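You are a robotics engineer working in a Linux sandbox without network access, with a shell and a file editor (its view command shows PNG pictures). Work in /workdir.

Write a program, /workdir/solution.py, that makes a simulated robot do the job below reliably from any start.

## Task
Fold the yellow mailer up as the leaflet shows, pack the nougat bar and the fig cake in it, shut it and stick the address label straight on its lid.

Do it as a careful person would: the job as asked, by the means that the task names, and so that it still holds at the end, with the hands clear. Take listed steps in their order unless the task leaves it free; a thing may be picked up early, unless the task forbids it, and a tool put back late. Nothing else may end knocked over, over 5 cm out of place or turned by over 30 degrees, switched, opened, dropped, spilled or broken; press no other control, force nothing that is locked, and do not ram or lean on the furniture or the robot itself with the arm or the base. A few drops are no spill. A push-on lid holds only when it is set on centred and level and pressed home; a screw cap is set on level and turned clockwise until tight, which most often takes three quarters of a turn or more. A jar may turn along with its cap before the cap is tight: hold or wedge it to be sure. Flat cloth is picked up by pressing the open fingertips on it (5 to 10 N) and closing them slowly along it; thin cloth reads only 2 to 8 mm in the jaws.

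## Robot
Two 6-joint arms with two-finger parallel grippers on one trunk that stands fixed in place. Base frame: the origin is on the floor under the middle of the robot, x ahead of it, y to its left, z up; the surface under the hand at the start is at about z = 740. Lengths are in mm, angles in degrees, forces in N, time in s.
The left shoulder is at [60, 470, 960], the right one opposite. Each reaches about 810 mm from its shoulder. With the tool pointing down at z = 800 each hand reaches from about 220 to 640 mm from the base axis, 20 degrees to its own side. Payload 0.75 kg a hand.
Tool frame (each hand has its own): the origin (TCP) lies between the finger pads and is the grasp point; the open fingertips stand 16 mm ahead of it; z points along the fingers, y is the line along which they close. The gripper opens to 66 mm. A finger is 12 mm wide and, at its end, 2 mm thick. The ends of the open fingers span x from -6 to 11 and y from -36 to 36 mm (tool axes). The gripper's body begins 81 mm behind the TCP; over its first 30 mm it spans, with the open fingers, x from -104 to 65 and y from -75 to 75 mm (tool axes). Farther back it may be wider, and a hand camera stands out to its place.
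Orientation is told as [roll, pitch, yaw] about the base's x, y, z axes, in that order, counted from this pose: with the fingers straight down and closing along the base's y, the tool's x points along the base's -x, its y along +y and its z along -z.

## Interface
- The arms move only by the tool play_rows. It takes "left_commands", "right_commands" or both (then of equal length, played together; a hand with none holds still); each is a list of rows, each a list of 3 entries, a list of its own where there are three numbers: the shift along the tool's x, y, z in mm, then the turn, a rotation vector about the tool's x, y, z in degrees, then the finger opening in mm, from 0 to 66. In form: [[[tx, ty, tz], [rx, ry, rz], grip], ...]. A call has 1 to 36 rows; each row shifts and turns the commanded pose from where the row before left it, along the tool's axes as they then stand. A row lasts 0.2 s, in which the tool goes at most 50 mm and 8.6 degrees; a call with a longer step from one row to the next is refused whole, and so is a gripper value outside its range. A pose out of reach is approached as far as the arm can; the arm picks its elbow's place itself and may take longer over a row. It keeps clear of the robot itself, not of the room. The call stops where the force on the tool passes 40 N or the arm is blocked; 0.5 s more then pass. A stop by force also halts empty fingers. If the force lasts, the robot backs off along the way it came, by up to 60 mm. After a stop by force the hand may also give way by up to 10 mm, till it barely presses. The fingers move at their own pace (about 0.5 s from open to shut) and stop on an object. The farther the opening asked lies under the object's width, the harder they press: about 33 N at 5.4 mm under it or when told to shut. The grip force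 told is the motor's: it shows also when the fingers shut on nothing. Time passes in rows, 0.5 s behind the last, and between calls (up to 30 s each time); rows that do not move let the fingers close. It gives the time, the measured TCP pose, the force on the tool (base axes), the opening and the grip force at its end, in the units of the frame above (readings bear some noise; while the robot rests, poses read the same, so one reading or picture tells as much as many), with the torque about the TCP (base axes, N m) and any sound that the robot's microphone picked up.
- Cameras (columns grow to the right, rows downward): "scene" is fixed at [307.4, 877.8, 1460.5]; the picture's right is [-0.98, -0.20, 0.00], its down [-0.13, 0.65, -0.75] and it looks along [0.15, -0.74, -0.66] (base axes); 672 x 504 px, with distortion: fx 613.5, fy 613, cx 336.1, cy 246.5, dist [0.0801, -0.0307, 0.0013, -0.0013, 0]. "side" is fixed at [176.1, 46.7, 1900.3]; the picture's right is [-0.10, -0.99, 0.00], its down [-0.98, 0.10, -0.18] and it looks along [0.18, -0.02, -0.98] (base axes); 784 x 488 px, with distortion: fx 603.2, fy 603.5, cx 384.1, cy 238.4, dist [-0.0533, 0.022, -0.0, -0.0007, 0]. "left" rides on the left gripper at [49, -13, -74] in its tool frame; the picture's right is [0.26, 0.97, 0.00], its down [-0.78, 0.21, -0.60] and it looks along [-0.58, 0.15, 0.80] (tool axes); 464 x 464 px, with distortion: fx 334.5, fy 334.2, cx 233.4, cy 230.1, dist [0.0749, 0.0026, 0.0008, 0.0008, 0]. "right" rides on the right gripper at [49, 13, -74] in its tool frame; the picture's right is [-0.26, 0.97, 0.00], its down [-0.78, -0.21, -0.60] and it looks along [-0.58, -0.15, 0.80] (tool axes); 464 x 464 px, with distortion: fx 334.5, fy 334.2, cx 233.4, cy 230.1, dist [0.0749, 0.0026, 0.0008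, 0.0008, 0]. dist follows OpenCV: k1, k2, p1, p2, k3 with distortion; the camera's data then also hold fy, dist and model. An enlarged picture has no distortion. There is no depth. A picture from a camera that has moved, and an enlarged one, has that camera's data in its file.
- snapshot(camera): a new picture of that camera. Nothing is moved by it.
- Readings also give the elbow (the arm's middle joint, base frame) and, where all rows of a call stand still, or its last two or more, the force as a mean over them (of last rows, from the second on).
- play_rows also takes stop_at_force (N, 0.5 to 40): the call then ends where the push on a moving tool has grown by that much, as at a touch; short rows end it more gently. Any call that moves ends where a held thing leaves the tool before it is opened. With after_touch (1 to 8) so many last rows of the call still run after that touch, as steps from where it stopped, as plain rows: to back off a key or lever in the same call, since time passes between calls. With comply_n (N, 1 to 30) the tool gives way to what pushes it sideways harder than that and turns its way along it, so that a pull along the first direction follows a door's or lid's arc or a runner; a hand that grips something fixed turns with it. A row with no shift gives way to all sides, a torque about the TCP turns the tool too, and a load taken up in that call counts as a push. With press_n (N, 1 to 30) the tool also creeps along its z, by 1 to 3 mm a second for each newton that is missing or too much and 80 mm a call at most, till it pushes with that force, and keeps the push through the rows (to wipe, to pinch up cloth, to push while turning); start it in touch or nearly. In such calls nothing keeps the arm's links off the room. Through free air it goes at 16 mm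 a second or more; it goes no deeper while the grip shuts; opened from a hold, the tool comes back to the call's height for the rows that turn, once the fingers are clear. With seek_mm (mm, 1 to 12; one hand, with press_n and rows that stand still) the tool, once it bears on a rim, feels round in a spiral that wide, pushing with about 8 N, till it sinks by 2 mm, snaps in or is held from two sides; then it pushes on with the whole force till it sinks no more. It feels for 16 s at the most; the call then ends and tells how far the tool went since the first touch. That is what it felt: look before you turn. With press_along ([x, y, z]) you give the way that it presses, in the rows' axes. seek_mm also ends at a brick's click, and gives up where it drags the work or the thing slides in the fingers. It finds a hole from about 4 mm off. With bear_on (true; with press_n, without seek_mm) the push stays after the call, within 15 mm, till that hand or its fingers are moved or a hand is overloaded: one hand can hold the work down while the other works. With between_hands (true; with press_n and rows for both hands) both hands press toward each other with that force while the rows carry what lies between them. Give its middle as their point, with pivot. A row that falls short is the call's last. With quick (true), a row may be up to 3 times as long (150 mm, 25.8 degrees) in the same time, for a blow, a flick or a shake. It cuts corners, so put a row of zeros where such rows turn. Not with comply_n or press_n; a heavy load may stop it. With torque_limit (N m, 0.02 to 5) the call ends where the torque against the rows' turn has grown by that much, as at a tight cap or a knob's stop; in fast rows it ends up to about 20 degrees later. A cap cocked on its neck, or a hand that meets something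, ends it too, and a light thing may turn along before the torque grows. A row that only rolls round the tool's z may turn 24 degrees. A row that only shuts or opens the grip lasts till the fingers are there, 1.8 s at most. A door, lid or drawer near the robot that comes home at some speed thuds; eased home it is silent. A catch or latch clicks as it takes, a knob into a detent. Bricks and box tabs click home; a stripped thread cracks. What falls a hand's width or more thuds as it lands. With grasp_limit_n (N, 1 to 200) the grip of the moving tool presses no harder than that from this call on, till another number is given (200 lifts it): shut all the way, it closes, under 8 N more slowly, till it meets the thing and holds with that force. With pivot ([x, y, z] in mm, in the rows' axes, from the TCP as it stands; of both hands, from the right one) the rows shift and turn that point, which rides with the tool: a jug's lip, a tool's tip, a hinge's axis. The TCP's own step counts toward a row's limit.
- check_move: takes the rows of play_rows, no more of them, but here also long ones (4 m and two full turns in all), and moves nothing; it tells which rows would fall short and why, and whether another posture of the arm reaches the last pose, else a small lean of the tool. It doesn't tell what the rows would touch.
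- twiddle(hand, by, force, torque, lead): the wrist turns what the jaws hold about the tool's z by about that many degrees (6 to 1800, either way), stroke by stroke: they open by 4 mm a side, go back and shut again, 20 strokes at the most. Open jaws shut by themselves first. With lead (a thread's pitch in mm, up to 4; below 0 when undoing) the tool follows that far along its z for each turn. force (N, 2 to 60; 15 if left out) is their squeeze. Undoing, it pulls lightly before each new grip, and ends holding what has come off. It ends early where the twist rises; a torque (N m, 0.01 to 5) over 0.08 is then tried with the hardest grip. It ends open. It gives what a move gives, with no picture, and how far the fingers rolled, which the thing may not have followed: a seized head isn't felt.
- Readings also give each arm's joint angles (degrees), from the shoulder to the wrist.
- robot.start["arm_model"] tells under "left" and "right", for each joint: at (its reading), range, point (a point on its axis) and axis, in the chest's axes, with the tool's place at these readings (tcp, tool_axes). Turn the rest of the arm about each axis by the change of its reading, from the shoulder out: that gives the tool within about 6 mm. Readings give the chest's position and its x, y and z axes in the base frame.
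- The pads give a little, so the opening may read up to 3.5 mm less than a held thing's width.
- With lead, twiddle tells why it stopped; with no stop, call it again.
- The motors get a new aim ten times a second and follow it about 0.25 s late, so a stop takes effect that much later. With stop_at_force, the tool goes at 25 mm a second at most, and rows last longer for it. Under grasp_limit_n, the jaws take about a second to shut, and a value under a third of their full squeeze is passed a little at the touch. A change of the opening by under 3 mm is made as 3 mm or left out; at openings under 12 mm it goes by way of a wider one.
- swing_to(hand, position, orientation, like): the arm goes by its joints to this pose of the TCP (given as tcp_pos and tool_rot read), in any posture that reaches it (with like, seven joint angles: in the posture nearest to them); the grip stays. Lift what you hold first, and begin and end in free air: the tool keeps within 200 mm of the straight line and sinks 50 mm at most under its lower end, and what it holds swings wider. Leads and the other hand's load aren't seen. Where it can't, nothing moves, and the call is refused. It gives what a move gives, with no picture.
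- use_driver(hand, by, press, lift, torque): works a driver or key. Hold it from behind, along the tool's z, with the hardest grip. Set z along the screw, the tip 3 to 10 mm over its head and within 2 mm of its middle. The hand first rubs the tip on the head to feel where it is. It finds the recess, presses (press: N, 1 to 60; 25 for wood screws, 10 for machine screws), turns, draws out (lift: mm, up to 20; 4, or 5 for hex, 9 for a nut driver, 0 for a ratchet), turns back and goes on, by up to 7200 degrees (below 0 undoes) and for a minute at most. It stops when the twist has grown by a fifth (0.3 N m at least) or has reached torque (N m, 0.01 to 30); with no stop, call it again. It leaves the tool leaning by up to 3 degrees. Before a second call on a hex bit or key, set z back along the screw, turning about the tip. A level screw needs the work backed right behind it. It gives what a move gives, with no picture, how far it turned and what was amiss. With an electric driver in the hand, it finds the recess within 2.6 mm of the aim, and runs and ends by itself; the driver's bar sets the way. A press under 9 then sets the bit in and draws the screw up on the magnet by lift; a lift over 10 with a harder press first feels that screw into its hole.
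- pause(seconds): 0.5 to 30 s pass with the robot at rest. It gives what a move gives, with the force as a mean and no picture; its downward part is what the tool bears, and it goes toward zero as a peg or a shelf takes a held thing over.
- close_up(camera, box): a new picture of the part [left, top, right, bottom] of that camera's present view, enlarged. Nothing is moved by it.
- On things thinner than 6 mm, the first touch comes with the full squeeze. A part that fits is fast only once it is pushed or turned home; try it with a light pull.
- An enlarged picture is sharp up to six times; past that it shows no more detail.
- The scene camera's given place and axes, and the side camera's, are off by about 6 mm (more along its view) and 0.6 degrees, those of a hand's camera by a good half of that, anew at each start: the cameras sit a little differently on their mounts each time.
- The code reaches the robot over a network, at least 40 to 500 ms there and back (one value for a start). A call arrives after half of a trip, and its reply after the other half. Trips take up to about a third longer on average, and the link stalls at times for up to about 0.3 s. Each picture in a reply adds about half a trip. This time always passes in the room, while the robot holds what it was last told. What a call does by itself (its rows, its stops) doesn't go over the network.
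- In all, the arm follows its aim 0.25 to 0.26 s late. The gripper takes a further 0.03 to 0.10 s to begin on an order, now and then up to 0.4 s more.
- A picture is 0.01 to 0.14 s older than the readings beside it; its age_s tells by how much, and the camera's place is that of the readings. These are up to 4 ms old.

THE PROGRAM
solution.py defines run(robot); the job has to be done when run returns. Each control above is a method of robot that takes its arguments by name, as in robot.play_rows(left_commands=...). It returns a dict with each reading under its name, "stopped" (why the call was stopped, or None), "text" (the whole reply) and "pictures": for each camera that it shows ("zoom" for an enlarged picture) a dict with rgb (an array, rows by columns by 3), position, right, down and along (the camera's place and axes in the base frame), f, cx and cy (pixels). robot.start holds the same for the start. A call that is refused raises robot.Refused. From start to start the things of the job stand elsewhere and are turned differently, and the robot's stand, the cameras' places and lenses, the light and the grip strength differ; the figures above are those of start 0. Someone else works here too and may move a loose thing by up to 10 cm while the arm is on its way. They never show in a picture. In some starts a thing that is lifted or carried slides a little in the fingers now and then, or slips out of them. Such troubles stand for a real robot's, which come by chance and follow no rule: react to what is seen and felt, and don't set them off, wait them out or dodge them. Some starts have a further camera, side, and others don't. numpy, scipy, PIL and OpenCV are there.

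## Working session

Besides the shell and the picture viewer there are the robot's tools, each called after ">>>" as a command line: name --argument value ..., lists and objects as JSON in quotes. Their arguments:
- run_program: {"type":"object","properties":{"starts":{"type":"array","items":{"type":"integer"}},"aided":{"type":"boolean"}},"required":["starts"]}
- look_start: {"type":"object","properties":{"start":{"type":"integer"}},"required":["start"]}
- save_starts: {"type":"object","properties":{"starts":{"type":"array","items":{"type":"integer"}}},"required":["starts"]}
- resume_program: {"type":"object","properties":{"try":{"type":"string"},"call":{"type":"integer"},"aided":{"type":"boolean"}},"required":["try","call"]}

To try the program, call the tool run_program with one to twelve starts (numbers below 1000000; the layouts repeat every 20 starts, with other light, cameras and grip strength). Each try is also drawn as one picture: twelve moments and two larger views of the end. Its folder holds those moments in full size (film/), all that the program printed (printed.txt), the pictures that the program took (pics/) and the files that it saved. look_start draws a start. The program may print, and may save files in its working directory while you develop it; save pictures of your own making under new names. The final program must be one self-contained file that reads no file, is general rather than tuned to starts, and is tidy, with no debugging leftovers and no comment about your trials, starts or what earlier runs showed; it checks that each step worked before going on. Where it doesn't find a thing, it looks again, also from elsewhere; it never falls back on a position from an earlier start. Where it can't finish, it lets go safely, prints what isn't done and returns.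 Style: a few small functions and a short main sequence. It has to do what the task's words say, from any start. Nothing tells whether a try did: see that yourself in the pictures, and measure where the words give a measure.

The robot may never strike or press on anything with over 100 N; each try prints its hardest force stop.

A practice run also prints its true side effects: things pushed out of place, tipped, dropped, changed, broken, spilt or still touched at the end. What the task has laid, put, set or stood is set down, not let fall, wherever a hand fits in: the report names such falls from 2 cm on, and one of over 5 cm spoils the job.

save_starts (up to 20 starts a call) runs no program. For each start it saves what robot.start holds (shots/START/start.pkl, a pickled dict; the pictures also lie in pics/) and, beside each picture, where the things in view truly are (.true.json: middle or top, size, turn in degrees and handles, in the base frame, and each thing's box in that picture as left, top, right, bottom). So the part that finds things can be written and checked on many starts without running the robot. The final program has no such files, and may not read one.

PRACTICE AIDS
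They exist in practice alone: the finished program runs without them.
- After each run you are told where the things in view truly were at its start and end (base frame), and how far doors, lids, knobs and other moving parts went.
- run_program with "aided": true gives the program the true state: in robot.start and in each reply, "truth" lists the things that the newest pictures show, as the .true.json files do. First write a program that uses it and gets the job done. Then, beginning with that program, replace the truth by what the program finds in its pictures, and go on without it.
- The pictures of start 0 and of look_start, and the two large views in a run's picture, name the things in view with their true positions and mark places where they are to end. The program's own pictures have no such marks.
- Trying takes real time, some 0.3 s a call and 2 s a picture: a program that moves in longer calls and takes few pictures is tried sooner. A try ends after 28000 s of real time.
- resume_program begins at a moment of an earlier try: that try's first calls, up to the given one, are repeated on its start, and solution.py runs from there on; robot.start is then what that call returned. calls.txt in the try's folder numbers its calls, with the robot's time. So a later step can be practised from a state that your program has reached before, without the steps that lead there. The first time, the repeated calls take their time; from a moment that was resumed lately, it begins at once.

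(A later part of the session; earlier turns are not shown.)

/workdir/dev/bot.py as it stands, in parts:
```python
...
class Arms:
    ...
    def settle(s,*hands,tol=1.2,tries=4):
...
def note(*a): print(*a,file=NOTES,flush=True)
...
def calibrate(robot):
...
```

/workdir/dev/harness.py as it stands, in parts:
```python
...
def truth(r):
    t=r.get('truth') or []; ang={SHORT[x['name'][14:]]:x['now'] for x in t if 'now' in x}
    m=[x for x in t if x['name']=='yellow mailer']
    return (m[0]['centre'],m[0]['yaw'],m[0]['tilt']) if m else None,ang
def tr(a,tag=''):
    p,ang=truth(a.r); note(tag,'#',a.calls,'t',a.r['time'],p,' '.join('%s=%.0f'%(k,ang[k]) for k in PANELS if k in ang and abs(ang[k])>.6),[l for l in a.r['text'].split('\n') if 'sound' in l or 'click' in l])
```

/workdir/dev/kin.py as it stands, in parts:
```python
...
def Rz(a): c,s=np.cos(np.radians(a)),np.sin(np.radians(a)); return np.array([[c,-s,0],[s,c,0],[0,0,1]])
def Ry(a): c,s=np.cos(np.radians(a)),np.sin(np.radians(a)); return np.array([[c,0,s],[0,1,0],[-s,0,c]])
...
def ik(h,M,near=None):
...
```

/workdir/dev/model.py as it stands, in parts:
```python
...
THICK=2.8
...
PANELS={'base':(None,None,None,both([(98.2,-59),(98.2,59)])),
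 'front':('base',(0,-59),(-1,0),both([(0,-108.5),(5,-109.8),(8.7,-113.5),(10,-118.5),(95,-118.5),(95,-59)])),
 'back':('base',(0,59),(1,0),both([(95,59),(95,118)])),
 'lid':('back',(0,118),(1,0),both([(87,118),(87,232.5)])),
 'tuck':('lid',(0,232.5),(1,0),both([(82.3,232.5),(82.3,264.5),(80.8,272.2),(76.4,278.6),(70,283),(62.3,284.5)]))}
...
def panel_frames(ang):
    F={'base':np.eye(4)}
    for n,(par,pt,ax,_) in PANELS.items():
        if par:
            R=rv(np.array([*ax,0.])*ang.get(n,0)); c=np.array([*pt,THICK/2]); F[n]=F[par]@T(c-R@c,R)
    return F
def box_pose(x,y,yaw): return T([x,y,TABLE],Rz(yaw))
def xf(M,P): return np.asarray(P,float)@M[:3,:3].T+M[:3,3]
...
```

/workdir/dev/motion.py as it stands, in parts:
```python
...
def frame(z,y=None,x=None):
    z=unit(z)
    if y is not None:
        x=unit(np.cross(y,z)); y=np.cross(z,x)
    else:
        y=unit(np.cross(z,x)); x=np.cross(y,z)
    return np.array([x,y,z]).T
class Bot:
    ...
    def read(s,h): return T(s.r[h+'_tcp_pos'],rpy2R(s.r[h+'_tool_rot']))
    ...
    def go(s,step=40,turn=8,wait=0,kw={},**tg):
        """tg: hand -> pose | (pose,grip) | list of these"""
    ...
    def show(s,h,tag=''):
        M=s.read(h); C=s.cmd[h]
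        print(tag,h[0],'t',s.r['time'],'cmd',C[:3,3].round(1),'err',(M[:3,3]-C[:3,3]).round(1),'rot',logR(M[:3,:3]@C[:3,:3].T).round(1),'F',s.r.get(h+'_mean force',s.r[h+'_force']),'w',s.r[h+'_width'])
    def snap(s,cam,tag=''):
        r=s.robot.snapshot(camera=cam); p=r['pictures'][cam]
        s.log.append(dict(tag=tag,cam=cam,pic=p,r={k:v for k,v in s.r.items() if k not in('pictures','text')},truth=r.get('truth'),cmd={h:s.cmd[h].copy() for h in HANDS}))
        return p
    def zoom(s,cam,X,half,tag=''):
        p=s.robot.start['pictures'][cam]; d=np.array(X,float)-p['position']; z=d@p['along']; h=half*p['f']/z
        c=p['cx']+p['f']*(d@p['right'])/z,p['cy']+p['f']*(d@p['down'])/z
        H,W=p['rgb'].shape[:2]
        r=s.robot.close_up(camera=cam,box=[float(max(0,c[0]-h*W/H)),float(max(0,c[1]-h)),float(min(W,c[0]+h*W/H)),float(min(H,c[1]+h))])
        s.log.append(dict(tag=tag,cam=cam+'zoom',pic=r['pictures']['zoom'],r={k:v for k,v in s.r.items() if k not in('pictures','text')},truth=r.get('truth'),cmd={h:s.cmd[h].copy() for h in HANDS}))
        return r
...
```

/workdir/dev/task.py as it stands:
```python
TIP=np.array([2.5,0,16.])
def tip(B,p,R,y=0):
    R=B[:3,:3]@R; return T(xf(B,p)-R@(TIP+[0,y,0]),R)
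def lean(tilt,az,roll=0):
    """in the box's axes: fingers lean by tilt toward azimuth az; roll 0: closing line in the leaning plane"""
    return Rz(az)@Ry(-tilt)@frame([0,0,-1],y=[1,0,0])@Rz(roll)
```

```bash
cd /workdir && cat dev/sense.py dev/bot.py dev/harness.py dev/task.py build.sh last.sh
```

```text
from scipy.optimize import least_squares
def find_blank(cams,px=5.):
    """coarse pose of the flat blank from the fixed cameras"""
    X,Y=np.meshgrid(np.arange(-150,950,px),np.arange(-550,650,px),indexing='ij')
    P=np.stack([X,Y,0*X+TABLE+THICK],-1); vote=np.zeros(X.shape,np.float32)
    for c in cams:
        uv=c.project(P); C=sample(cv2.GaussianBlur(c.rgb,(0,0),1),uv).astype(np.float32)
        seen=(uv>0).all(-1)&(uv[...,0]<c.w)&(uv[...,1]<c.h)
        vote+=seen*((yellowness(C)>.24)*1.-((C[...,1]>C[...,0]*1.25)&(C[...,1]>35)))
    best=(-1e9,); k=int(310/px)
    for yaw in range(0,360,3):
        t=np.zeros((2*k+1,2*k+1),np.float32)
        for v in PANELS.values():
            q=np.array(v[3])@Rz(yaw)[:2,:2].T/px+k
            cv2.fillPoly(t,[np.round(q[:,::-1]*16).astype(np.int32)],1,shift=4)
        m=cv2.matchTemplate(vote,t,cv2.TM_CCORR); i,j=np.unravel_index(m.argmax(),m.shape)
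        if m[i,j]>best[0]: best=(m[i,j],X[i+k,j+k],Y[i+k,j+k],yaw)
    return np.array(best[1:],float),best[0]*px*px
def sag(h,q):
    M,P,A=chain(h,q); pts=[(P[1]+P[2])/2,(P[2]+P[3])/2,P[3]+M[:3,2]*85]
    return np.array([sum(np.cross(p-P[j],[0,0,-.0085])@A[j] for p in pts[k:]) for j,k in enumerate((0,0,1,2,2,2))])
ARM_SD=np.r_[1.5,1.5,1.5,4,2,3, 0,.08,.08,.2,.3,0, 6,6,6,.5,.5,.5, 3,3,3,.35,.35,.35]
def diff(A,B,c):
    E=A@np.linalg.inv(B); return np.r_[xf(E,c)-c,logR(E[:3,:3])]
def pose6(x): return T(x[:3],rv(x[3:6]))
class Rig:
    """where the hands and cameras truly are, given their readings"""
    def __init__(s,start,blank):
        s.arm={h:np.zeros(24) for h in HANDS}; s.blank=blank
        s.fixed={n:Cam(p).told for n,p in start['pictures'].items() if n not in HANDS}; s.told=dict(s.fixed)
        s.views=[]; s.fixed_views=[]
    def tool(s,h,q,x=None,g=None):
        x=s.arm[h] if x is None else x
        g=sag(h,q) if g is None else g
        return nudge(fk(h,q+x[:6]+x[6:12]*g),x[12:18],np.array([350,0,800.]))
    def joints(s,h,M,near=None):
        N=M
        for _ in range(4):
            q=ik(h,N,near)
            if q is None: return None
            near=q; N=N@np.linalg.inv(s.tool(h,q))@M
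        return ik(h,N,near)
    def camera(s,h,q,mount,x=None,g=None):
        x=s.arm[h] if x is None else x
        return s.tool(h,q,x,g)@nudge(mount,x[18:24])
    def solve(s):
        def res(y):
            B=box_pose(*y[:3]); o=[y[3:27],y[27:51]]; x={'left':y[3:27]*ARM_SD,'right':y[27:51]*ARM_SD}
            for h,q,g,mount,rel,c,W in s.views:
                o.append(W@diff(np.linalg.inv(B)@s.camera(h,q,mount,x[h],g),rel,c))
            for n,rel in s.fixed_views:
                o.append(diff(B@rel,s.told[n],s.told[n][:3,3])/[8,8,10,.6,.6,.6])
            return np.concatenate(o)
        y=np.r_[s.blank,s.arm['left']/(ARM_SD+1e-9),s.arm['right']/(ARM_SD+1e-9)]
        r=least_squares(res,y,loss='soft_l1',f_scale=2,max_nfev=12); y=r.x
        s.blank=y[:3]; s.arm={'left':y[3:27]*ARM_SD,'right':y[27:51]*ARM_SD}
        for n,rel in s.fixed_views: s.fixed[n]=box_pose(*y[:3])@rel
        return r
    def add_fixed(s,n,pic):
        c=Cam(pic); B=box_pose(*s.blank); k=c.f[0]/600
        pose,i=fit_camera(c,B,s.fixed[n],reaches=(12*k,8*k,5,3,3),sig=(20,1.5),pivot=B[:3,3])
        s.fixed_views.append((n,np.linalg.inv(B)@pose)); return i
    def add_view(s,h,q,M,pic):
        c=Cam(pic); mount=np.linalg.inv(M)@c.told; B=box_pose(*s.blank); Bi=np.linalg.inv(B)
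        pose,i=fit_camera(c,B,s.camera(h,q,mount),pivot=M[:3,3],reaches=(30,20,10,5,3),sig=(20,5))
        if i['n']>40 and i['n']>.8*i['all']:
            A=np.kron(np.eye(2),Bi[:3,:3]); cov=A@i['cov']@A.T+np.diag([.5,.5,.5,.1,.1,.1])**2
            s.views.append((h,q,sag(h,q),mount,Bi@pose,xf(Bi,M[:3,3]),np.linalg.cholesky(np.linalg.inv(cov)).T))
        return i
def blend(A,B,t): return T(A[:3,3]+(B[:3,3]-A[:3,3])*t,A[:3,:3]@rv(logR(A[:3,:3].T@B[:3,:3])*t))
def gap(A,B): return np.linalg.norm(A[:3,3]-B[:3,3]),np.linalg.norm(logR(A[:3,:3].T@B[:3,:3]))
class Fail(Exception): pass
class Arms:
    def __init__(s,robot,rig):
        s.robot=robot; s.rig=rig; s.r=robot.start; s.log=[]; s.calls=0
        s.q={h:s.read(h) for h in HANDS}      # where the joints are meant to be
        s.sent={h:s.q[h].copy() for h in HANDS}  # what the motors were told
        s.grip={h:s.r[h+'_width'] for h in HANDS}
        s.lag={h:np.array([[.2,.85,.4,.3,.35,.3],[-.2,-1.45,-.55,-.3,-.45,-.3]]) for h in HANDS}
        s.way={h:np.zeros(6) for h in HANDS}
    def told(s,h): return T(s.r[h+'_tcp_pos'],rpy2R(s.r[h+'_tool_rot']))
    def read(s,h):
        q=q6(s.r[h+'_joint angles']).astype(float); M=s.told(h); W=np.array([1,1,1,2,2,2.])
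        J=jac(h,q); J[:3]*=np.pi/180; e=diff(M,fk(h,q),M[:3,3])
        return q+np.linalg.lstsq(np.r_[J*W[:,None],np.eye(6)*2],np.r_[e*W,np.zeros(6)],rcond=None)[0]
    def at(s,h): return s.rig.tool(h,s.read(h))
    def aim(s,h): return s.rig.tool(h,s.q[h])
    def force(s,h): return np.array(s.r.get(h+'_mean force',s.r[h+'_force']))
    def send(s,Q,**k):
        """Q: hand -> [(motor angles, grip)] one per row"""
        rows={h:[] for h in Q}; last={h:s.sent[h] for h in Q}; ends={h:[] for h in Q}
        for i in range(len(next(iter(Q.values())))):
            A={h:fk(h,last[h]) for h in Q}; B={h:fk(h,Q[h][i][0]) for h in Q}
            n=max(1,*[int(np.ceil(max(np.array(gap(A[h],B[h]))/[49,8.5]))) for h in Q])
            for h in Q:
                for j in range(n):
                    D=np.linalg.inv(blend(A[h],B[h],j/n))@blend(A[h],B[h],(j+1)/n)
                    rows[h].append([D[:3,3].tolist(),logR(D[:3,:3]).tolist(),float(Q[h][i][1])])
                last[h]=Q[h][i][0]
        n=len(rows[h])
        for i in range(0,n,36):
            s.r=s.robot.play_rows(**{h+'_commands':v[i:i+36] for h,v in rows.items()},**k); s.calls+=1
            if s.r['stopped'] or 'short' in s.r['text']:
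                print('STOP',s.calls,s.r['stopped'],[l for l in s.r['text'].split('\n') if 'short' in l])
                for h in Q: s.q[h]=s.read(h); s.sent[h]=s.q[h].copy(); s.grip[h]=Q[h][-1][1]
                return False
        for h in Q: s.sent[h]=last[h]; s.grip[h]=Q[h][-1][1]
        return True
    def run(s,Q,wait=0,**k):
        """Q: hand -> [(joint angles, grip)]; adds the lead that friction needs"""
        out={}
        for h,P in Q.items():
            out[h]=[]; prev=s.q[h]
            for q,g in P+[P[-1]]*wait:
                if (q<QLO).any() or (q>QHI).any(): raise Fail('joint limit %s %s'%(h,q.round()))
                s.way[h]=np.clip(s.way[h]+(q-prev)/.25,-1,1); prev=q; w=s.way[h]
                out[h].append((q+s.lag[h][0]*(1+w)/2+s.lag[h][1]*(1-w)/2,g))
            s.q[h]=prev
        return s.send(out,**k)
    def plan(s,h,M,near):
        q=s.rig.joints(h,M,near)
        if q is None: raise Fail('out of reach %s %s'%(h,M[:3,3].round()))
        return q
    def go(s,step=25,turn=7,wait=0,kw={},joint=False,**tg):
        W={}
        for h,v in tg.items():
            g=s.grip[h]; W[h]=[(s.aim(h),g)]
            for w in (v if isinstance(v,list) else [v]):
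                if isinstance(w,tuple): w,g=w
                W[h].append((W[h][-1][0] if w is None else w,g))
        n=max(len(w) for w in W.values())
        for w in W.values(): w+=[w[-1]]*(n-len(w))
        Q={h:[] for h in W}; q={h:s.q[h] for h in W}
        for i in range(1,n):
            k=max(1,*[int(np.ceil(max(np.array(gap(w[i-1][0],w[i][0]))/[step,turn])-1e-3)) for w in W.values()])
            if joint:
                end={h:s.plan(h,w[i][0],None) for h,w in W.items()}
                k=max(k,*[int(np.abs(end[h]-q[h]).max()/turn) for h in W])
            for h,w in W.items():
                q0=q[h]
                for j in range(1,k+1):
                    q[h]=q0+(end[h]-q0)*j/k if joint else s.plan(h,blend(w[i-1][0],w[i][0],j/k),q[h])
                    Q[h].append((q[h],w[i][1]))
        return s.run(Q,wait,**kw)
    def settle(s,*hands,tol=1.2,tries=4):
        for _ in range(tries):
            Q={}
            for h in hands:
                e=s.q[h]-s.read(h)
                if np.linalg.norm(s.at(h)[:3,3]-s.aim(h)[:3,3])<tol: continue
                t=s.sent[h]+e
                for j in range(6):
                    if abs(e[j])>.12 and e[j]*s.way[h][j]<=0:
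                        s.way[h][j]=np.sign(e[j]); t[j]=s.q[h][j]+s.lag[h][int(e[j]<0),j]*.8
                Q[h]=[(t,s.grip[h])]
            if not Q: break
            s.send(Q)
    def show(s,h,tag=''):
        M=s.at(h); C=s.aim(h)
        note(tag,h[0],'#',s.calls,'aim',C[:3,3].round(1),'err',(M[:3,3]-C[:3,3]).round(1),'rot',logR(M[:3,:3]@C[:3,:3].T).round(1),'F',s.force(h),'w',s.r[h+'_width'])
    def keep(s,cam,r,tag):
        s.calls+=1; p=next(iter(r['pictures'].values()))
        s.log.append(dict(tag=tag,cam=cam,pic=p,r={k:v for k,v in s.r.items() if k not in('pictures','text')},truth=r.get('truth'),q={h:s.read(h) for h in HANDS},call=s.calls))
        if 'truth' in r: s.r['truth']=r['truth']
        return p
    def snap(s,cam,tag=''): return s.keep(cam,s.robot.snapshot(camera=cam),tag)
    def zoom(s,cam,P,tag='',margin=10):
        c=Cam(s.robot.start['pictures'][cam],s.rig.fixed.get(cam)); uv=c.project(P)
        lo=np.maximum(uv.min(0)-margin,0); hi=np.minimum(uv.max(0)+margin,[c.w,c.h])
        return s.keep(cam,s.robot.close_up(camera=cam,box=[*lo.tolist(),*hi.tolist()]),tag)
NOTES=open('notes.txt','w')
def note(*a): print(*a,file=NOTES,flush=True)
np.set_printoptions(precision=1,suppress=True,linewidth=200)
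def tilted(h,tilt,az,roll):
    """tool leaning by tilt toward az (0: away from its shoulder), roll as the last joint's"""
    sg=SIDE[h]; d=Rz(sg*(az-58))@[1.,0,0]; z=np.cos(np.radians(tilt))*np.array([0,0,-1])+np.sin(np.radians(tilt))*d
    return frame(z,x=-d-[0,0,.3])@Rz(-sg*roll)
PARK={h:T([330,SIDE[h]*400,1000],tilted(h,0,0,-60)) for h in HANDS}
def calibrate(robot):
    fixed=[n for n in robot.start['pictures'] if n not in HANDS]
    blank,score=find_blank([Cam(robot.start['pictures'][n]) for n in fixed])
    rig=Rig(robot.start,blank); a=Arms(robot,rig)
    a.go(joint=True,step=40,**PARK)
    B=box_pose(*blank); pts=xf(B,np.c_[EP,0*EP[:,0]])
    for n in fixed:
        i=rig.add_fixed(n,a.zoom(n,pts)); note(n,i['n'],i['all'],i['rms'],i['x'],i['sd'])
    mid=xf(B,[0,50,0])
    for h in HANDS:
        sg=SIDE[h]
        for k,(tilt,az,roll,dist) in enumerate(VIEWS):
            R=tilted(h,tilt,az,roll); look=R@[-.58,.15*sg,.8]
            p=mid-look*dist-R@[49,-13*sg,-74]; p[0]=np.clip(p[0],280,520); p[2]=max(p[2],830)
            while True:
                q=ik(h,T(p,R))
                if q is not None and q[1]<62 and q[2]>30: break
                p+=unit([60-p[0],sg*470-p[1],0])*10
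            a.go(joint=True,step=40,wait=1,**{h:T(p,R)}); a.show(h); 
            i=rig.add_view(h,a.read(h),a.told(h),a.snap(h)); note('  ',a.q[h],i['n'],i['all'],i['x'],i['sd'])
            if k==1: rig.solve()
        a.go(joint=True,step=40,**{h:PARK[h]})
    r=rig.solve(); note('blank',rig.blank,r.cost,rig.arm)
    return rig,a
VIEWS=[(0,0,-30,380),(10,0,-100,340),(35,0,-125,300),(35,-50,-70,300),(-15,0,10,300),(40,55,70,300),(15,0,100,340),(30,0,150,260)]
class Tape:
    """development only: records calls, and replays an earlier try's replies up to a call"""
    def __init__(s,robot,resume):
        s.robot=robot; s.Refused=robot.Refused; s.tape=[]; s.old=[]; s.start=robot.start
        if resume:
            s.start,old=pickle.load(open('/workdir/runs/%s/tape.pkl'%resume[0],'rb')); s.old=old[:resume[1]]
    def __getattr__(s,name):
        def call(**k):
            i=len(s.tape)
            if i<len(s.old):
                assert s.old[i][0]==name,(i,name,s.old[i][0]); r=s.old[i][2]
            else:
                try: r=getattr(s.robot,name)(**k)
                except s.robot.Refused as e: note('REFUSED',e); raise
            s.tape.append((name,k,r)); return dict(r)
        return call
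def run(robot):
    t=Tape(robot,RESUME)
    try: main(t)
    except Fail as e: print('FAIL',e); note('FAIL',e)
    finally: pickle.dump((t.start,t.tape),open('tape.pkl','wb'))
SHORT={'left inner wall':'innerL','right inner wall':'innerR','left wall top':'topL','right wall top':'topR','left outer wall':'outerL','right outer wall':'outerR','left back ear':'bearL','right back ear':'bearR','left front ear':'fearL','right front ear':'fearR','front wall':'front','back wall':'back','lid':'lid','tuck flap':'tuck','left lid wing':'wingL','right lid wing':'wingR'}
def truth(r):
    t=r.get('truth') or []; ang={SHORT[x['name'][14:]]:x['now'] for x in t if 'now' in x}
    m=[x for x in t if x['name']=='yellow mailer']
    return (m[0]['centre'],m[0]['yaw'],m[0]['tilt']) if m else None,ang
def tr(a,tag=''):
    p,ang=truth(a.r); note(tag,'#',a.calls,'t',a.r['time'],p,' '.join('%s=%.0f'%(k,ang[k]) for k in PANELS if k in ang and abs(ang[k])>.6),[l for l in a.r['text'].split('\n') if 'sound' in l or 'click' in l])
TIP=np.array([2.5,0,16.])
def tip(B,p,R,y=0):
    R=B[:3,:3]@R; return T(xf(B,p)-R@(TIP+[0,y,0]),R)
def lean(tilt,az,roll=0):
    """in the box's axes: fingers lean by tilt toward azimuth az; roll 0: closing line in the leaning plane"""
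    return Rz(az)@Ry(-tilt)@frame([0,0,-1],y=[1,0,0])@Rz(roll)
#!/bin/bash
# usage: build.sh exp.py [try call]
cat dev/motion.py dev/kin.py dev/model.py dev/sense.py dev/bot.py dev/harness.py dev/task.py $1 > solution.py
if [ -n "$2" ]; then echo "RESUME=('$2',$3)" >> solution.py; else echo "RESUME=None" >> solution.py; fi
python3 -m py_compile solution.py
#!/bin/bash
d=$(ls -d runs/* | tail -1); echo $d; sed -n "/${1:-^blank}/,\$p" $d/notes.txt | tail -n +2 | cut -c1-230
```

```bash
cd /workdir && cat exp/e2.py; echo ------; cat exp/e3.py; echo -----; ./last.sh; ls runs/009_start11 runs/009_start11/*/ | head -60; cat shots/11/pics/000_scene.true.json | head -c 5000
```

```text
def main(robot):
    rig,a=calibrate(robot); B=box_pose(*rig.blank); a.snap('side')
    Rl=lean(25,0,180); Rr=lean(25,180,0)
    a.go(joint=True,step=40,left=(tip(B,[-60,0,60],Rl),0),right=(tip(B,[228,0,110],Rr),0)); note(a.q)
    a.go(left=tip(B,[-60,0,12],Rl),right=tip(B,[228,0,12],Rr)); a.settle('left','right')
    a.go(step=6,left=tip(B,[-60,0,-4],Rl),right=tip(B,[228,0,-1],Rr)); a.show('left'); a.show('right'); tr(a,'down')
    box=xf(B,[[60,-100,0],[260,100,100],[60,100,100],[260,-100,0]])
    a.go(step=4,left=tip(B,[-51,0,-4],Rl)); a.show('left'); a.show('right'); tr(a,'push'); a.zoom('scene',box); a.snap('side')
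    pol=lambda r,th:[102+r*np.cos(np.radians(th)),0,r*np.sin(np.radians(th))]
    for th in (3,6,10,20,30):
        a.go(step=4,right=tip(B,pol(121-th/3,th),Rr)); a.show('right'); tr(a,th)
    a.zoom('scene',box); a.snap('side')
------
def main(robot):
    rig,a=calibrate(robot); B=box_pose(*rig.blank); a.snap('side')
    R=lean(0,90,0); g=[0,20,0]
    a.go(joint=True,step=40,left=(tip(B,[0,20,40],R),66)); note(a.q)
    a.go(left=tip(B,[0,20,10],R)); a.settle('left')
    a.go(step=6,left=tip(B,[0,20,-3],R)); a.show('left'); tr(a,'down')
    for p in ([390,20,-96],[390,20,-66],[390,20,-90]):
        B=box_pose(*p); a.go(step=10,turn=4,left=tip(B,[0,20,-3],R)); a.show('left'); tr(a,p)
    a.go(left=tip(B,[0,20,50],R)); tr(a,'up')
    p,_=truth(a.r); B=box_pose(p[0][0]+3,p[0][1]-2,p[1])
    Rl=lean(35,0,90); Rr=lean(25,90,0)
    a.go(joint=True,step=40,left=(tip(B,[-70,0,60],Rl),0),right=(tip(B,[50,-126,110],Rr),0)); note(a.q)
    a.go(left=tip(B,[-70,0,12],Rl),right=tip(B,[50,-126,12],Rr)); a.settle('left','right')
    a.go(step=6,left=tip(B,[-70,0,-4],Rl),right=tip(B,[50,-126,-1],Rr)); a.show('left'); a.show('right'); tr(a,'down')
    box=xf(B,[[-160,-130,0],[160,100,100],[-160,100,100],[160,-130,0]])
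    a.go(step=4,left=tip(B,[-70,-10,-4],Rl)); a.show('left'); a.show('right'); tr(a,'push'); a.zoom('scene',box); a.snap('side')
    pol=lambda r,th:[50,-63-r*np.cos(np.radians(th)),r*np.sin(np.radians(th))]
    for th in (6,12,20,30,45):
        a.go(step=4,right=tip(B,pol(58-th/5,th),Rr)); a.show('right'); tr(a,th)
    a.zoom('scene',box); a.snap('side')
-----
runs/009_start11
{'left': array([ 59.7,  55.2,  51.5,  -4.4,  74.5, -31.5]), 'right': array([  14.1,  -12.8,  114.9,    1.7,   79.7, -103.1])}
 l # 45 aim [356.4 -13.  753. ] err [-0.8  0.   4.4] rot [ 0. -0.  0.] F [-5.7 11.1 14.1] w 66.0
down # 45 t 87.5 ([333.0, -6.0, 741.0], -96.0, 0)  []
 l # 46 aim [409.6  15.4 753. ] err [-2.3 -5.1  4.6] rot [-0.5  0.1 -0.3] F [-12.9  12.8   7.3] w 65.6
[390, 20, -96] # 46 t 89.5 ([372.0, 10.0, 742.0], -98.0, 0)  []
 l # 47 aim [409.3  25.8 753. ] err [ 2.8 -0.6  4.5] rot [-0.4 -0.3 -0.1] F [ 5.2 -6.6 -1.5] w 66.0
[390, 20, -66] # 47 t 91.8 ([373.0, 9.0, 742.0], -98.0, 0)  []
 l # 48 aim [410.   17.5 753. ] err [ 2.5 -3.1  4.6] rot [-0.5 -0.2  0.4] F [ 3.2 -3.1 11.3] w 66.0
[390, 20, -90] # 48 t 93.6 ([373.0, 9.0, 741.0], -98.0, 0)  []
up # 49 t 94.8 ([373.0, 10.0, 742.0], -98.0, 0)  []
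{'left': array([39.4, 33.1, 99.3, 45.6, 41. , 89.1]), 'right': array([  77.6,   29.9,   88.5,  -26.6,   64.4, -170.2])}
 l # 52 aim [387.5  92.2 762.7] err [0. 0. 0.] rot [0. 0. 0.] F [-7.2  4.3  4.4] w 0.0
 r # 52 aim [237.6 -24.5 798.4] err [0. 0. 0.] rot [0. 0. 0.] F [-0.3  2.5  3. ] w 0.0
down # 52 t 102.7 ([373.0, 10.0, 742.0], -98.0, 0)  []
 l # 53 aim [377.4  89.8 747.7] err [12.3 -1.5  8.2] rot [-0.9 -1.   1.6] F [ 4.7  3.7 16.8] w 0.0
 r # 53 aim [237.6 -24.5 798.4] err [-0.  -0.4 -0.5] rot [-0.1 -0.  -0. ] F [-0.1  1.7  3.1] w 0.0
push # 53 t 104.5 ([374.0, 6.0, 741.0], -98.0, 0)  []
 r # 56 aim [237.3 -25.3 797.2] err [0. 0. 0.] rot [0. 0. 0.] F [-0.5  0.5  4. ] w 0.0
6 # 56 t 105.9 ([374.0, 6.0, 741.0], -98.0, 0)  []
 r # 57 aim [237.3 -25.4 797.1] err [0. 0. 0.] rot [0. 0. 0.] F [0.  0.6 4.5] w 0.0
12 # 57 t 106.8 ([374.0, 6.0, 741.0], -98.0, 0)  []
 r # 58 aim [237.3 -25.5 797. ] err [0. 0. 0.] rot [0. 0. 0.] F [-0.1  1.3  4.1] w 0.0
20 # 58 t 107.7 ([374.0, 6.0, 741.0], -98.0, 0)  []
 r # 59 aim [237.3 -25.6 797. ] err [0. 0. 0.] rot [0. 0. 0.] F [0.1 0.2 5.1] w 0.0
30 # 59 t 108.5 ([374.0, 6.0, 741.0], -98.0, 0)  []
 r # 60 aim [237.3 -25.6 796.9] err [0. 0. 0.] rot [0. 0. 0.] F [-0.2  1.2  4.3] w 0.0
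45 # 60 t 109.3 ([374.0, 6.0, 741.0], -98.0, 0)  []
runs/009_start11:
calls.txt
film
film.png
notes.txt
pics
printed.txt
solution.py
tape.pkl

runs/009_start11/film/:
00_67s.png
01_75s.png
02_75s.png
03_82s.png
04_87s.png
05_87s.png
06_94s.png
07_94s.png
08_101s.png
09_106s.png
10_106s.png
11_110s.png

runs/009_start11/pics/:
051_side.json
051_side.png
071_zoom.json
071_zoom.png
072_side.json
072_side.png
079_zoom.json
079_zoom.png
080_side.json
080_side.png
{"time_s": 0.0, "things": [{"name": "yellow mailer", "centre": [333.0, -6.0, 741.0], "size": [196.0, 118.0, 3.0], "yaw": -96.0, "tilt": 0, "foot_top_z": [740.0, 743.0], "box": [277, 205, 340, 263]}, {"name": "nougat bar", "centre": [501.0, 412.0, 748.0], "size": [135.0, 45.0, 17.0], "yaw": 69.0, "tilt": 0, "foot_top_z": [740.0, 757.0], "box": [289, 362, 315, 437]}, {"name": "yellow mailer inside", "top": [337.0, -7.0, 743.0], "size": [152.0, 91.0], "yaw": -96.0}, {"name": "fig cake", "centre": [291.0, 330.0, 749.0], "size": [100.0, 50.0, 18.0], "yaw": 147.0, "tilt": 0, "foot_top_z": [740.0, 758.0], "box": [356, 309, 405, 339]}, {"name": "address label", "centre": [477.0, -396.0, 816.0], "size": [76.0, 50.0, 0.0], "yaw": -68.0, "tilt": 0, "foot_top_z": [815.0, 816.0], "box": [200, 134, 229, 151]}, {"name": "yellow mailer left inner wall", "centre": [353.0, 186.0, 741.0], "handles": [[355.0, 207.0, 741.0]], "moves": "turns", "axis": [0.99, -0.1, 0.0], "pivot": [350.0, 157.0, 741.0], "now": 0.0, "shut_open": [90.0, 0.0], "box": [302, 271, 355, 301]}, {"name": "yellow mailer left wall top", "centre": [349.0, 154.0, 741.0], "moves": "turns", "axis": [0.99, -0.1, 0.0], "pivot": [349.0, 150.0, 741.0], "now": 0.0, "shut_open": [90.0, 0.0], "box": [302, 270, 347, 283]}, {"name": "yellow mailer left outer wall", "centre": [346.0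, 121.0, 741.0], "moves": "turns", "axis": [0.99, -0.1, 0.0], "pivot": [343.0, 91.0, 741.0], "now": -0.0, "shut_open": [90.0, 0.0], "box": [294, 252, 348, 281]}, {"name": "yellow mailer left back ear", "centre": [432.0, 105.0, 741.0], "handles": [[430.0, 126.0, 741.0]], "moves": "turns", "axis": [0.99, -0.1, 0.0], "pivot": [431.0, 79.0, 741.0], "now": 0.0, "shut_open": [90.0, 0.0], "box": [271, 262, 298, 283]}, {"name": "yellow mailer right outer wall", "centre": [319.0, -134.0, 741.0], "moves": "turns", "axis": [-0.99, 0.1, 0.0], "pivot": [322.0, -104.0, 741.0], "now": -0.0, "shut_open": [90.0, 0.0], "box": [273, 192, 311, 211]}, {"name": "yellow mailer right wall top", "centre": [316.0, -166.0, 741.0], "moves": "turns", "axis": [-0.99, 0.1, 0.0], "pivot": [316.0, -163.0, 741.0], "now": 0.0, "shut_open": [90.0, 0.0], "box": [273, 191, 302, 198]}, {"name": "yellow mailer right back ear", "centre": [407.0, -136.0, 741.0], "handles": [[401.0, -156.0, 741.0]], "moves": "turns", "axis": [-0.99, 0.1, 0.0], "pivot": [412.0, -110.0, 741.0], "now": 0.0, "shut_open": [90.0, 0.0], "box": [256, 200, 277, 216]}, {"name": "yellow mailer left front ear", "centre": [258.0, 123.0, 741.0], "handles": [[265.0, 143.0, 741.0]], "moves": "turns", "axis": [0.99, -0.1, 0.0], "pivot": [254.0, 97.0, 741.0], "now": -0.0, "shut_open": [90.0, 0.0], "box": [341, 246, 364, 267]}, {"name": "yellow mailer right inner wall", "centre": [313.0, -198.0, 741.0], "handles": [[310.0, -220.0, 741.0]], "moves": "turns", "axis": [-0.99, 0.1, 0.0], "pivot": [316.0, -170.0, 741.0], "now": 0.0, "shut_open": [90.0, 0.0], "box": [273, 180, 302, 197]}, {"name": "yellow mailer right front ear", "centre": [233.0, -118.0, 741.0], "handles": [[235.0, -139.0, 741.0]], "moves": "turns", "axis": [-0.99, 0.1, 0.0], "pivot": [234.0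, -92.0, 741.0], "now": -0.0, "shut_open": [90.0, 0.0]}, {"name": "yellow mailer back wall", "centre": [421.0, -16.0, 741.0], "moves": "turns", "axis": [-0.1, -0.99, 0.0], "pivot": [391.0, -12.0, 741.0], "now": -0.0, "shut_open": [90.0, 0.0], "box": [256, 212, 294, 267]}]}
```

View /workdir/start0/pics/000_scene.png

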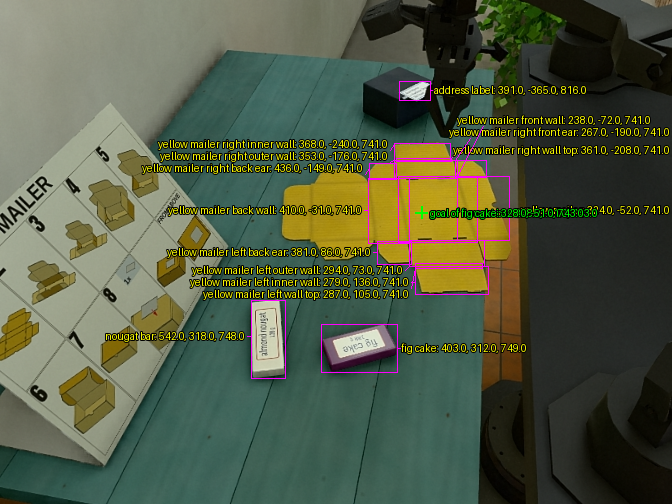

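```bash
cd /workdir && cat > tmp/lay.py <<'E'
import json,glob
for s in range(20):
    T={}
    for f in sorted(glob.glob(f'shots/{s}/pics/*.true.json')):
        for t in json.load(open(f))['things']: T[t['name']]=t
    g=lambda n:('%4d %4d %4d'%(*T[n]['centre'][:2],T[n]['yaw'])) if n in T else '      -       '
    import pickle; st=pickle.load(open(f'shots/{s}/start.pkl','rb'))
    print('%2d'%s,'|',g('yellow mailer'),'|',g('nougat bar'),'|',g('fig cake'),'|',g('address label'),'|',[int(v) for v in st['pictures']['scene']['position']])
E
python3 tmp/lay.py; cat runs/009_start11/calls.txt | sed -n '50,54p' | cut -c1-400; cat runs/009_start11/printed.txt | cut -c1-600 | head
```

```text
 0 |  324  -52  -77 |  542  318  -71 |  403  312   29 |  391 -365 -125 | [307, 877, 1460]
 1 |  514   -8   89 |  523  313 -134 |  381  317   62 |  394 -289 -103 | [-306, 946, 2253]
 2 |  498   13   91 |  408  324  156 |  525  443  117 |  421 -281 -109 | [99, 857, 1566]
 3 |  233  138  -81 |  449  485  -53 |  238  419 -154 |  465 -336  -73 | [81, 1180, 1713]
 4 |  346   89 -155 |  496  336  102 |  253  360 -156 |  246 -306  -70 | [339, -515, 1708]
 5 |  340   -4 -116 |  457  350 -177 |  298  340    9 |  510 -318 -110 | [-38, 1190, 2142]
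 6 |  293    1 -102 |  381  505  155 |  289  340  135 |  347 -287  -77 | [80, 789, 1523]
 7 |  295   36 -105 |  451  324  111 |  308  386  -15 |  396 -347  -78 | [126, 614, 1684]
 8 |  354  -46  -77 |  476  322  155 |  397  473   17 |  485 -268  -84 | [751, -357, 1669]
 9 |  331   -2  172 |  267  380 -151 |  432  287   11 |  391 -366  -63 | [-272, 683, 1939]
10 |  360  169  174 |  460  310  -13 |  487  407 -175 |  468 -319  -58 | [262, 943, 1411]
11 |  333   -6  -96 |  501  412   69 |  291  330  147 |  477 -396  -68 | [581, 749, 1519]
12 |  400   37   61 |  433  518   79 |  287  420  -59 |  429 -290  -79 | [34, 894, 1528]
13 |  352   33 -171 |  372  493  -62 |  391  322 -119 |  344 -318  -85 | [156, 889, 1548]
14 |  311  121  -84 |  556  412  -69 |  407  398  109 |  466 -327  -55 | [224, 920, 1394]
15 |  328   93  -89 |  535  417 -134 |  511  614  117 |  383 -261  -93 | [128, 1006, 1448]
16 |  345  136 -122 |  529  378  163 |  306  571  108 |  303 -289 -100 | [99, 27, 1882]
17 |  322   10  -80 |  236  471    7 |  367  356 -175 |  292 -278  -91 | [-299, 960, 1666]
18 |  332   57  -64 |  465  350   77 |  233  334  106 |  331 -349  -76 | [272, 885, 1535]
19 |  256   45 -116 |  355  379   10 |  438  526  -45 |  293 -313  -82 | [138, 961, 1457]
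50 100.6 s play_rows
51 101.9 s play_rows
52 102.7 s play_rows
53 104.5 s play_rows
54 104.8 s close_up
STOP 51 None ["right hand out of reach, approached as far as the arm can: row 3 (row 3: the arm would meet the robot's body; short by 9.0 mm and 0.0 degrees)"]
STOP 52 None ["right hand out of reach, approached as far as the arm can: row 1 (row 1: the arm would meet the robot's body; short by 14.0 mm and 1.0 degrees)"]
STOP 56 None ["right hand out of reach, approached as far as the arm can: row 1 (row 1: the arm would meet the robot's body; short by 12.0 mm and 1.0 degrees)"]
STOP 57 None ["right hand out of reach, approached as far as the arm can: row 1 (row 1: the arm would meet the robot's body; short by 12.0 mm and 1.0 degrees)"]
STOP 58 None ["right hand out of reach, approached as far as the arm can: row 1 (row 1: the arm would meet the robot's body; short by 10.0 mm and 0.0 degrees)"]
STOP 59 None ["right hand out of reach, approached as far as the arm can: row 1 (row 1: the arm would meet the robot's body; short by 9.0 mm and 0.0 degrees)"]
STOP 60 None ["right hand out of reach, approached as far as the arm can: row 1 (row 1: the arm would meet the robot's body; short by 8.0 mm and 0.0 degrees)"]
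```

```bash
cd /workdir && cat >> dev/task.py <<'E'
def hinge(B,name,along=0,ang={}):
    """frame on a crease: x out along the unfolded panel, z the way it folds"""
    par,pt,ax,_=PANELS[name]; ax=np.array([*ax,0.]); u=np.cross([0,0,1],ax)
    return B@panel_frames(ang)[par]@T(np.array([*pt,THICK/2])+np.abs(ax)*along,np.c_[u,-ax,[0,0,1]])
def polar(r,th,off=0): c,s=np.cos(np.radians(th)),np.sin(np.radians(th)); return np.array([r*c+off*s,0,r*s-off*c])
def ramp(tilt,skew=0): return Ry(tilt)@frame([0,0,-1],y=[1,0,0])@Ry(skew)
def pad(H,p,R,w,flip=False):
    """tool pose with the inner tip corner of the outer finger at p"""
    R=H[:3,:3]@R; M=T(xf(H,p)-R@(TIP+[0,w/2,0]),R)
    return M@T([2*TIP[0],0,0],Rz(180)) if flip else M
E
cat >> dev/harness.py <<'E'
def peek(a,B,name,tag='',ang={},cam='side'):
    P=np.array(PANELS[name][3]); a.zoom(cam,xf(B@panel_frames(ang)[name],np.c_[P,0*P[:,0]]),margin=12); tr(a,tag)
def trueB(a,off=(3.5,-2.3)):
    p,_=truth(a.r); return box_pose(p[0][0]+off[0],p[0][1]+off[1],p[1])
E
cat > exp/e4.py <<'E'
def main(robot):
    rig,a=calibrate(robot); B=box_pose(*rig.blank); a.snap('side')
    Rl=lean(20,0,180); Rr=lean(20,180,0)
    two=lambda B,z:dict(left=(tip(B,[-80,0,z],Rl),0),right=(tip(B,[80,0,z],Rr),0))
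    a.go(joint=True,step=40,**two(B,50)); note(a.q)
    a.go(**two(B,10)); a.settle('left','right')
    a.go(step=6,**two(B,-3)); a.show('left'); a.show('right'); tr(a,'down')
    for p in ([380,10,-80],[450,20,-90]):
        B=box_pose(*p); a.go(step=10,turn=3,**two(B,-3)); a.show('left'); a.show('right'); tr(a,p)
    a.go(**two(B,40)); a.snap('side'); tr(a,'up'); B=trueB(a)
    Rl=lean(30,30,180); H=hinge(B,'front',50); R=ramp(25,20); W=30
    P=lambda r,th,off=0:(pad(H,polar(r,th,off),R,W),W)
    at=lambda u,z:(pad(H,[u,0,z-1.4],R,W),W)
    a.go(joint=True,step=40,left=tip(B,[-60,20,40],Rl),right=at(66,50)); note(a.q)
    a.go(left=tip(B,[-60,20,12],Rl),right=at(66,12)); a.settle('left','right')
    a.go(step=6,left=tip(B,[-60,20,-4],Rl),right=at(66,0)); a.show('left'); a.show('right'); tr(a,'down')
    a.go(step=4,left=tip(B,[-60,10,-4],Rl)); a.show('left'); a.show('right'); peek(a,B,'front','push')
    H=hinge(B@T([0,-6.5,0],np.eye(3)),'front',50)
    for th in (10,25,50):
        a.go(step=4,right=[P(58-t/8,t) for t in np.linspace(th/2,th,3)]); a.show('right'); tr(a,th)
    a.go(step=6,right=P(72,45)); tr(a,'rel'); a.zoom('scene',xf(B,[[-160,-130,0],[160,100,100],[-160,100,100],[160,-130,0]]))
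E
python3 - <<'E'
import sys; sys.path.insert(0,'/workdir')
exec(open('/workdir/dev/motion.py').read()+open('/workdir/dev/kin.py').read()+open('/workdir/dev/model.py').read()+open('/workdir/dev/task.py').read())
np.set_printoptions(precision=2,suppress=True)
B=box_pose(450,20,-90); H=hinge(B,'front',50); print(H)
for sk in (-30,-20,0,20,30):
  for fl in (0,1):
    M=pad(H,[66,0,0],ramp(25,sk),30,fl); print(sk,fl,M[:3,2],M[:3,0],ik('right',M))
print(ik('left',tip(B,[-60,20,-4],lean(30,30,180))))
E
```

```text
[[ -1.    0.    0.  391. ]
 [ -0.   -1.    0.  -30. ]
 [  0.    0.    1.  741.4]
 [  0.    0.    0.    1. ]]
-30 0 [ 0.37  0.5  -0.78] [ 0.21 -0.87 -0.45] [  59.22   35.72  110.85 -144.59    5.8   105.99]
-30 1 [ 0.37  0.5  -0.78] [-0.21  0.87  0.45] [  58.76   35.75  111.57 -150.78    6.3   -68.18]
-20 0 [ 0.4   0.34 -0.85] [ 0.14 -0.94 -0.31] [ 62.41  36.56 104.4  -50.76  14.48  14.81]
-20 1 [ 0.4   0.34 -0.85] [-0.14  0.94  0.31] [  62.02   36.34  105.36  -52.77   13.83 -163.43]
0 0 [ 0.42  0.   -0.91] [ 0. -1.  0.] [ 67.04  43.64  86.27 -33.43  44.93   0.  ]
0 1 [ 0.42  0.   -0.91] [-0.  1. -0.] [  66.81   42.96   87.69  -33.85   44.22 -179.63]
20 0 [ 0.4  -0.34 -0.85] [-0.14 -0.94  0.31] [ 69.47  57.61  60.07 -30.4   76.39  -5.03]
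20 1 [ 0.4  -0.34 -0.85] [ 0.14  0.94 -0.31] [ 69.37  56.43  62.19 -30.55  75.53 175.38]
30 0 [ 0.37 -0.5  -0.78] [-0.21 -0.87  0.45] [ 70.    68.77  40.06 -31.08  94.18  -9.06]
30 1 [ 0.37 -0.5  -0.78] [ 0.21  0.87 -0.45] [ 69.95  66.94  43.37 -31.06  92.89 171.67]
[39.5  43.97 90.84 31.63 19.5  41.92]
```

```bash
cd /workdir && sed -i 's/R=ramp(25,20)/R=ramp(25,0)/; s/Rl=lean(30,30,180)/Rl=lean(22,20,180)/' exp/e4.py && ./build.sh exp/e4.py 007_start11 38
```

```text
(no output)
```

>>> resume_program --try "007_start11" --call 38 --aided true

```text
start 11: the program ran to its end; ended at 112 s after 25 calls; force stops 0; side effects: none; picture: runs/010_start11/film.png
truly, at the start (base frame, mm): yellow mailer middle [333.0, -6.0, 741.0], turned -96.0 degrees; nougat bar middle [501.0, 412.0, 748.0], turned 69.0 degrees; yellow mailer inside top [337.0, -7.0, 743.0], turned -96.0 degrees; fig cake middle [291.0, 330.0, 749.0], turned 147.0 degrees; address label middle [477.0, -396.0, 816.0], turned -68.0 degrees; yellow mailer left inner wall middle [353.0, 186.0, 741.0], turned to 0.0 degrees (shut 90.0, open 0.0); yellow mailer left wall top middle [349.0, 154.0, 741.0], turned to 0.0 degrees (shut 90.0, open 0.0); yellow mailer left outer wall middle [346.0, 121.0, 741.0], turned to -0.0 degrees (shut 90.0, open 0.0); yellow mailer left back ear middle [432.0, 105.0, 741.0], turned to 0.0 degrees (shut 90.0, open 0.0); yellow mailer right outer wall middle [319.0, -134.0, 741.0], turned to -0.0 degrees (shut 90.0, open 0.0); yellow mailer right wall top middle [316.0, -166.0, 741.0], turned to 0.0 degrees (shut 90.0, open 0.0); yellow mailer right back ear middle [407.0, -136.0, 741.0], turned to 0.0 degrees (shut 90.0, open 0.0); yellow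 mailer left front ear middle [258.0, 123.0, 741.0], turned to -0.0 degrees (shut 90.0, open 0.0); yellow mailer right inner wall middle [313.0, -198.0, 741.0], turned to 0.0 degrees (shut 90.0, open 0.0); yellow mailer right front ear middle [233.0, -118.0, 741.0], turned to -0.0 degrees (shut 90.0, open 0.0); yellow mailer back wall middle [421.0, -16.0, 741.0], turned to -0.0 degrees (shut 90.0, open 0.0)
truly, at the end (base frame, mm): yellow mailer middle [424.0, 14.0, 741.0], turned -88.0 degrees; nougat bar middle [501.0, 412.0, 748.0], turned 69.0 degrees; yellow mailer inside top [428.0, 15.0, 743.0], turned -88.0 degrees; fig cake middle [291.0, 330.0, 749.0], turned 147.0 degrees; address label middle [477.0, -396.0, 816.0], turned -68.0 degrees; yellow mailer left outer wall middle [420.0, 142.0, 742.0], turned to 0.0 degrees (shut 90.0, open 0.0); yellow mailer front wall middle [336.0, 12.0, 742.0], turned to 0.0 degrees (shut 90.0, open 0.0); yellow mailer left back ear middle [507.0, 138.0, 742.0], turned to 0.0 degrees (shut 90.0, open 0.0); yellow mailer left wall top middle [419.0, 175.0, 742.0], turned to 0.0 degrees (shut 90.0, open 0.0); yellow mailer back wall middle [513.0, 17.0, 741.0], turned to -0.0 degrees (shut 90.0, open 0.0); yellow mailer right front ear middle [341.0, -109.0, 742.0], turned to 0.0 degrees (shut 90.0, open 0.0); yellow mailer left front ear middle [333.0, 133.0, 742.0], turned to 0.0 degrees (shut 90.0, open 0.0); yellow mailer left inner wall middle [418.0, 208.0, 742.0], turned to -0.0 degrees (shut 90.0, open 0.0); yellow mailer right outer wall middle [428.0, -113.0, 741.0], turned to -0.0 degrees (shut 90.0, open 0.0); yellow mailer left lid wing middle [597.0, 129.0, 742.0], turned to 0.0 degrees (shut 90.0, open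 0.0); yellow mailer lid middle [600.0, 20.0, 742.0], turned to 0.0 degrees (shut 90.0, open 0.0)
truly, parts that move: yellow mailer left inner wall turns from 90 (shut) to 0 (open) degrees: 0 at the start, 0 to 0 on the way, -0 at the end; yellow mailer left wall top turns from 90 (shut) to 0 (open) degrees: 0 at the start, 0 to 0 on the way, 0 at the end; yellow mailer left outer wall turns from 90 (shut) to 0 (open) degrees: -0 at the start, -0 to -0 on the way, 0 at the end; yellow mailer left back ear turns from 90 (shut) to 0 (open) degrees: 0 at the start, 0 to 0 on the way, 0 at the end; yellow mailer right outer wall turns from 90 (shut) to 0 (open) degrees: -0 at the start, -0 to -0 on the way, -0 at the end; yellow mailer right wall top turns from 90 (shut) to 0 (open) degrees: 0 at the start, 0 to 0 on the way, 0 at the end; yellow mailer right back ear turns from 90 (shut) to 0 (open) degrees: 0 at the start, 0 to 0 on the way, 0 at the end; yellow mailer left front ear turns from 90 (shut) to 0 (open) degrees: -0 at the start, -0 to -0 on the way, 0 at the end
```

```bash
cd /workdir && ./last.sh
```

```text
runs/010_start11
{'left': array([49.2, 31.7, 97.8, 19. , 40.4, 31.3]), 'right': array([ 48.7,  26.7, 106.8,  23.5,  33.3,  38.4])}
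 l # 45 aim [348.2  76.3 752. ] err [ 2.6 -2.   4.7] rot [-0.5 -0.6 -0.1] F [-5.5  9.1 11.9] w 0.0
 r # 45 aim [330.3 -93.7 752. ] err [-0.7  1.1  4.6] rot [ 0.4 -0.2  0.3] F [-6.5 -8.5 14. ] w 0.0
down # 45 t 88.7 ([333.0, -6.0, 741.0], -96.0, 0)  []
 l # 46 aim [367.6  94.6 752. ] err [ 2.1 -2.1  4.6] rot [-0.4 -0.6 -0.1] F [ 6.6 -7.6 -2.5] w 0.0
 r # 46 aim [397.3 -73.7 752. ] err [-1.8  3.6  5.1] rot [0.4 0.1 0.3] F [-10.1  -6.9   7.4] w 0.0
[380, 10, -80] # 46 t 90.7 ([370.0, 9.0, 741.0], -86.0, 0)  []
 l # 47 aim [452.5 105.5 752. ] err [-1.2 -4.9  4.8] rot [-0.3 -0.2 -0.5] F [-12.3   7.    9.6] w 0.0
 r # 47 aim [452.5 -65.5 752. ] err [0.5 3.1 5.1] rot [0.1 0.1 0. ] F [-12.9 -10.7  11.1] w 0.0
[450, 20, -90] # 47 t 93.2 ([426.0, 17.0, 741.0], -89.0, 0)  []
up # 49 t 94.3 ([426.0, 17.0, 742.0], -89.0, 0)  []
{'left': array([42.7, 39.5, 85.7, 12.3, 37.5, 56.8]), 'right': array([ 68.1,  35.3,  90.7, -29.7,  50. ,  -2.2])}
 l # 56 aim [448.6  81.5 750.8] err [-0.3 -2.4  5.2] rot [-0.4 -0.2 -0.1] F [-12.2  11.   18.5] w 0.0
 r # 56 aim [312.2 -34.9 760.8] err [ 1.1  0.2 -0.1] rot [-0.2 -0.3  0.1] F [-2.2 -2.8  5.5] w 29.9
down # 56 t 104.2 ([428.0, 14.0, 742.0], -89.0, 0)  []
 l # 57 aim [438.6  81.4 750.8] err [ 5.1 -1.2  5.6] rot [-0.9 -0.5  0.7] F [10.2 -7.8 -2.4] w 0.0
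 r # 57 aim [312.2 -34.9 760.8] err [ 0.9  0.3 -0.1] rot [-0.2 -0.3  0.1] F [-3.5 -5.7  8.9] w 29.9
push # 58 t 105.4 ([425.0, 15.0, 741.0], -88.0, 0)  []
 r # 59 aim [315.8 -34.8 772.1] err [2.  0.2 1. ] rot [-0.5 -0.4 -0.2] F [ 1.2  2.4 -6.2] w 29.9
10 # 59 t 107.1 ([424.0, 15.0, 741.0], -88.0, 0)  []
 r # 60 aim [321.9 -34.7 785.4] err [2.2 1.3 0.8] rot [-0.4 -0.4 -0.1] F [-0.6  0.1 -7.4] w 29.9
25 # 60 t 108.7 ([424.0, 15.0, 741.0], -88.0, 0)  []
 r # 61 aim [338.4 -34.4 801.9] err [1.5 0.7 0.8] rot [-0.4 -0.5 -0.1] F [-0.9 -0.8 -7.4] w 29.9
50 # 61 t 110.8 ([424.0, 14.0, 741.0], -88.0, 0)  []
rel # 62 t 112.2 ([424.0, 14.0, 741.0], -88.0, 0)  []
```

```bash
cd /workdir && python3 - <<'E'
s=open('exp/e4.py').read()
s=s[:s.index("    a.go(step=4,left=tip(B,[-60,10,-4]")]
s+='''    a.go(step=4,right=at(66,-3)); a.show('right')
    a.go(step=4,left=tip(B,[-60,0,-4],Rl)); a.show('left'); a.show('right'); peek(a,B,'front','push')
    B=trueB(a); H=hinge(B,'front',50); R1=R
    a.go(step=4,right=P(55,0,2)); a.show('right'); tr(a,'pre')
    for ths in ((3,6,10),(15,20,25),(30,40,50)):
        a.go(step=4,right=[P(55-t/10,t) for t in ths]); a.show('right'); tr(a,ths)
    a.go(step=6,right=P(72,45)); tr(a,'rel'); a.zoom('scene',xf(B,[[-160,-130,0],[160,100,100],[-160,100,100],[160,-130,0]])); peek(a,B,'front')
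    a.go(step=6,right=[P(70,6),P(56,8)]); tr(a,'under')
    a.go(step=6,right=[P(56-t/6,t) for t in (20,30,40,50,60)]); tr(a,60)
    for th in (75,90,105,120,135):
        a.go(step=6,right=[P(45,t,1.4) for t in (th-15,th)]); tr(a,th); a.show('right')
        a.go(step=6,right=[P(45,t,1.4) for t in (th-20,th-45)]); tr(a,'rel')
'''
open('exp/e5.py','w').write(s)
E
./build.sh exp/e5.py 010_start11 56
```

```text
(no output)
```

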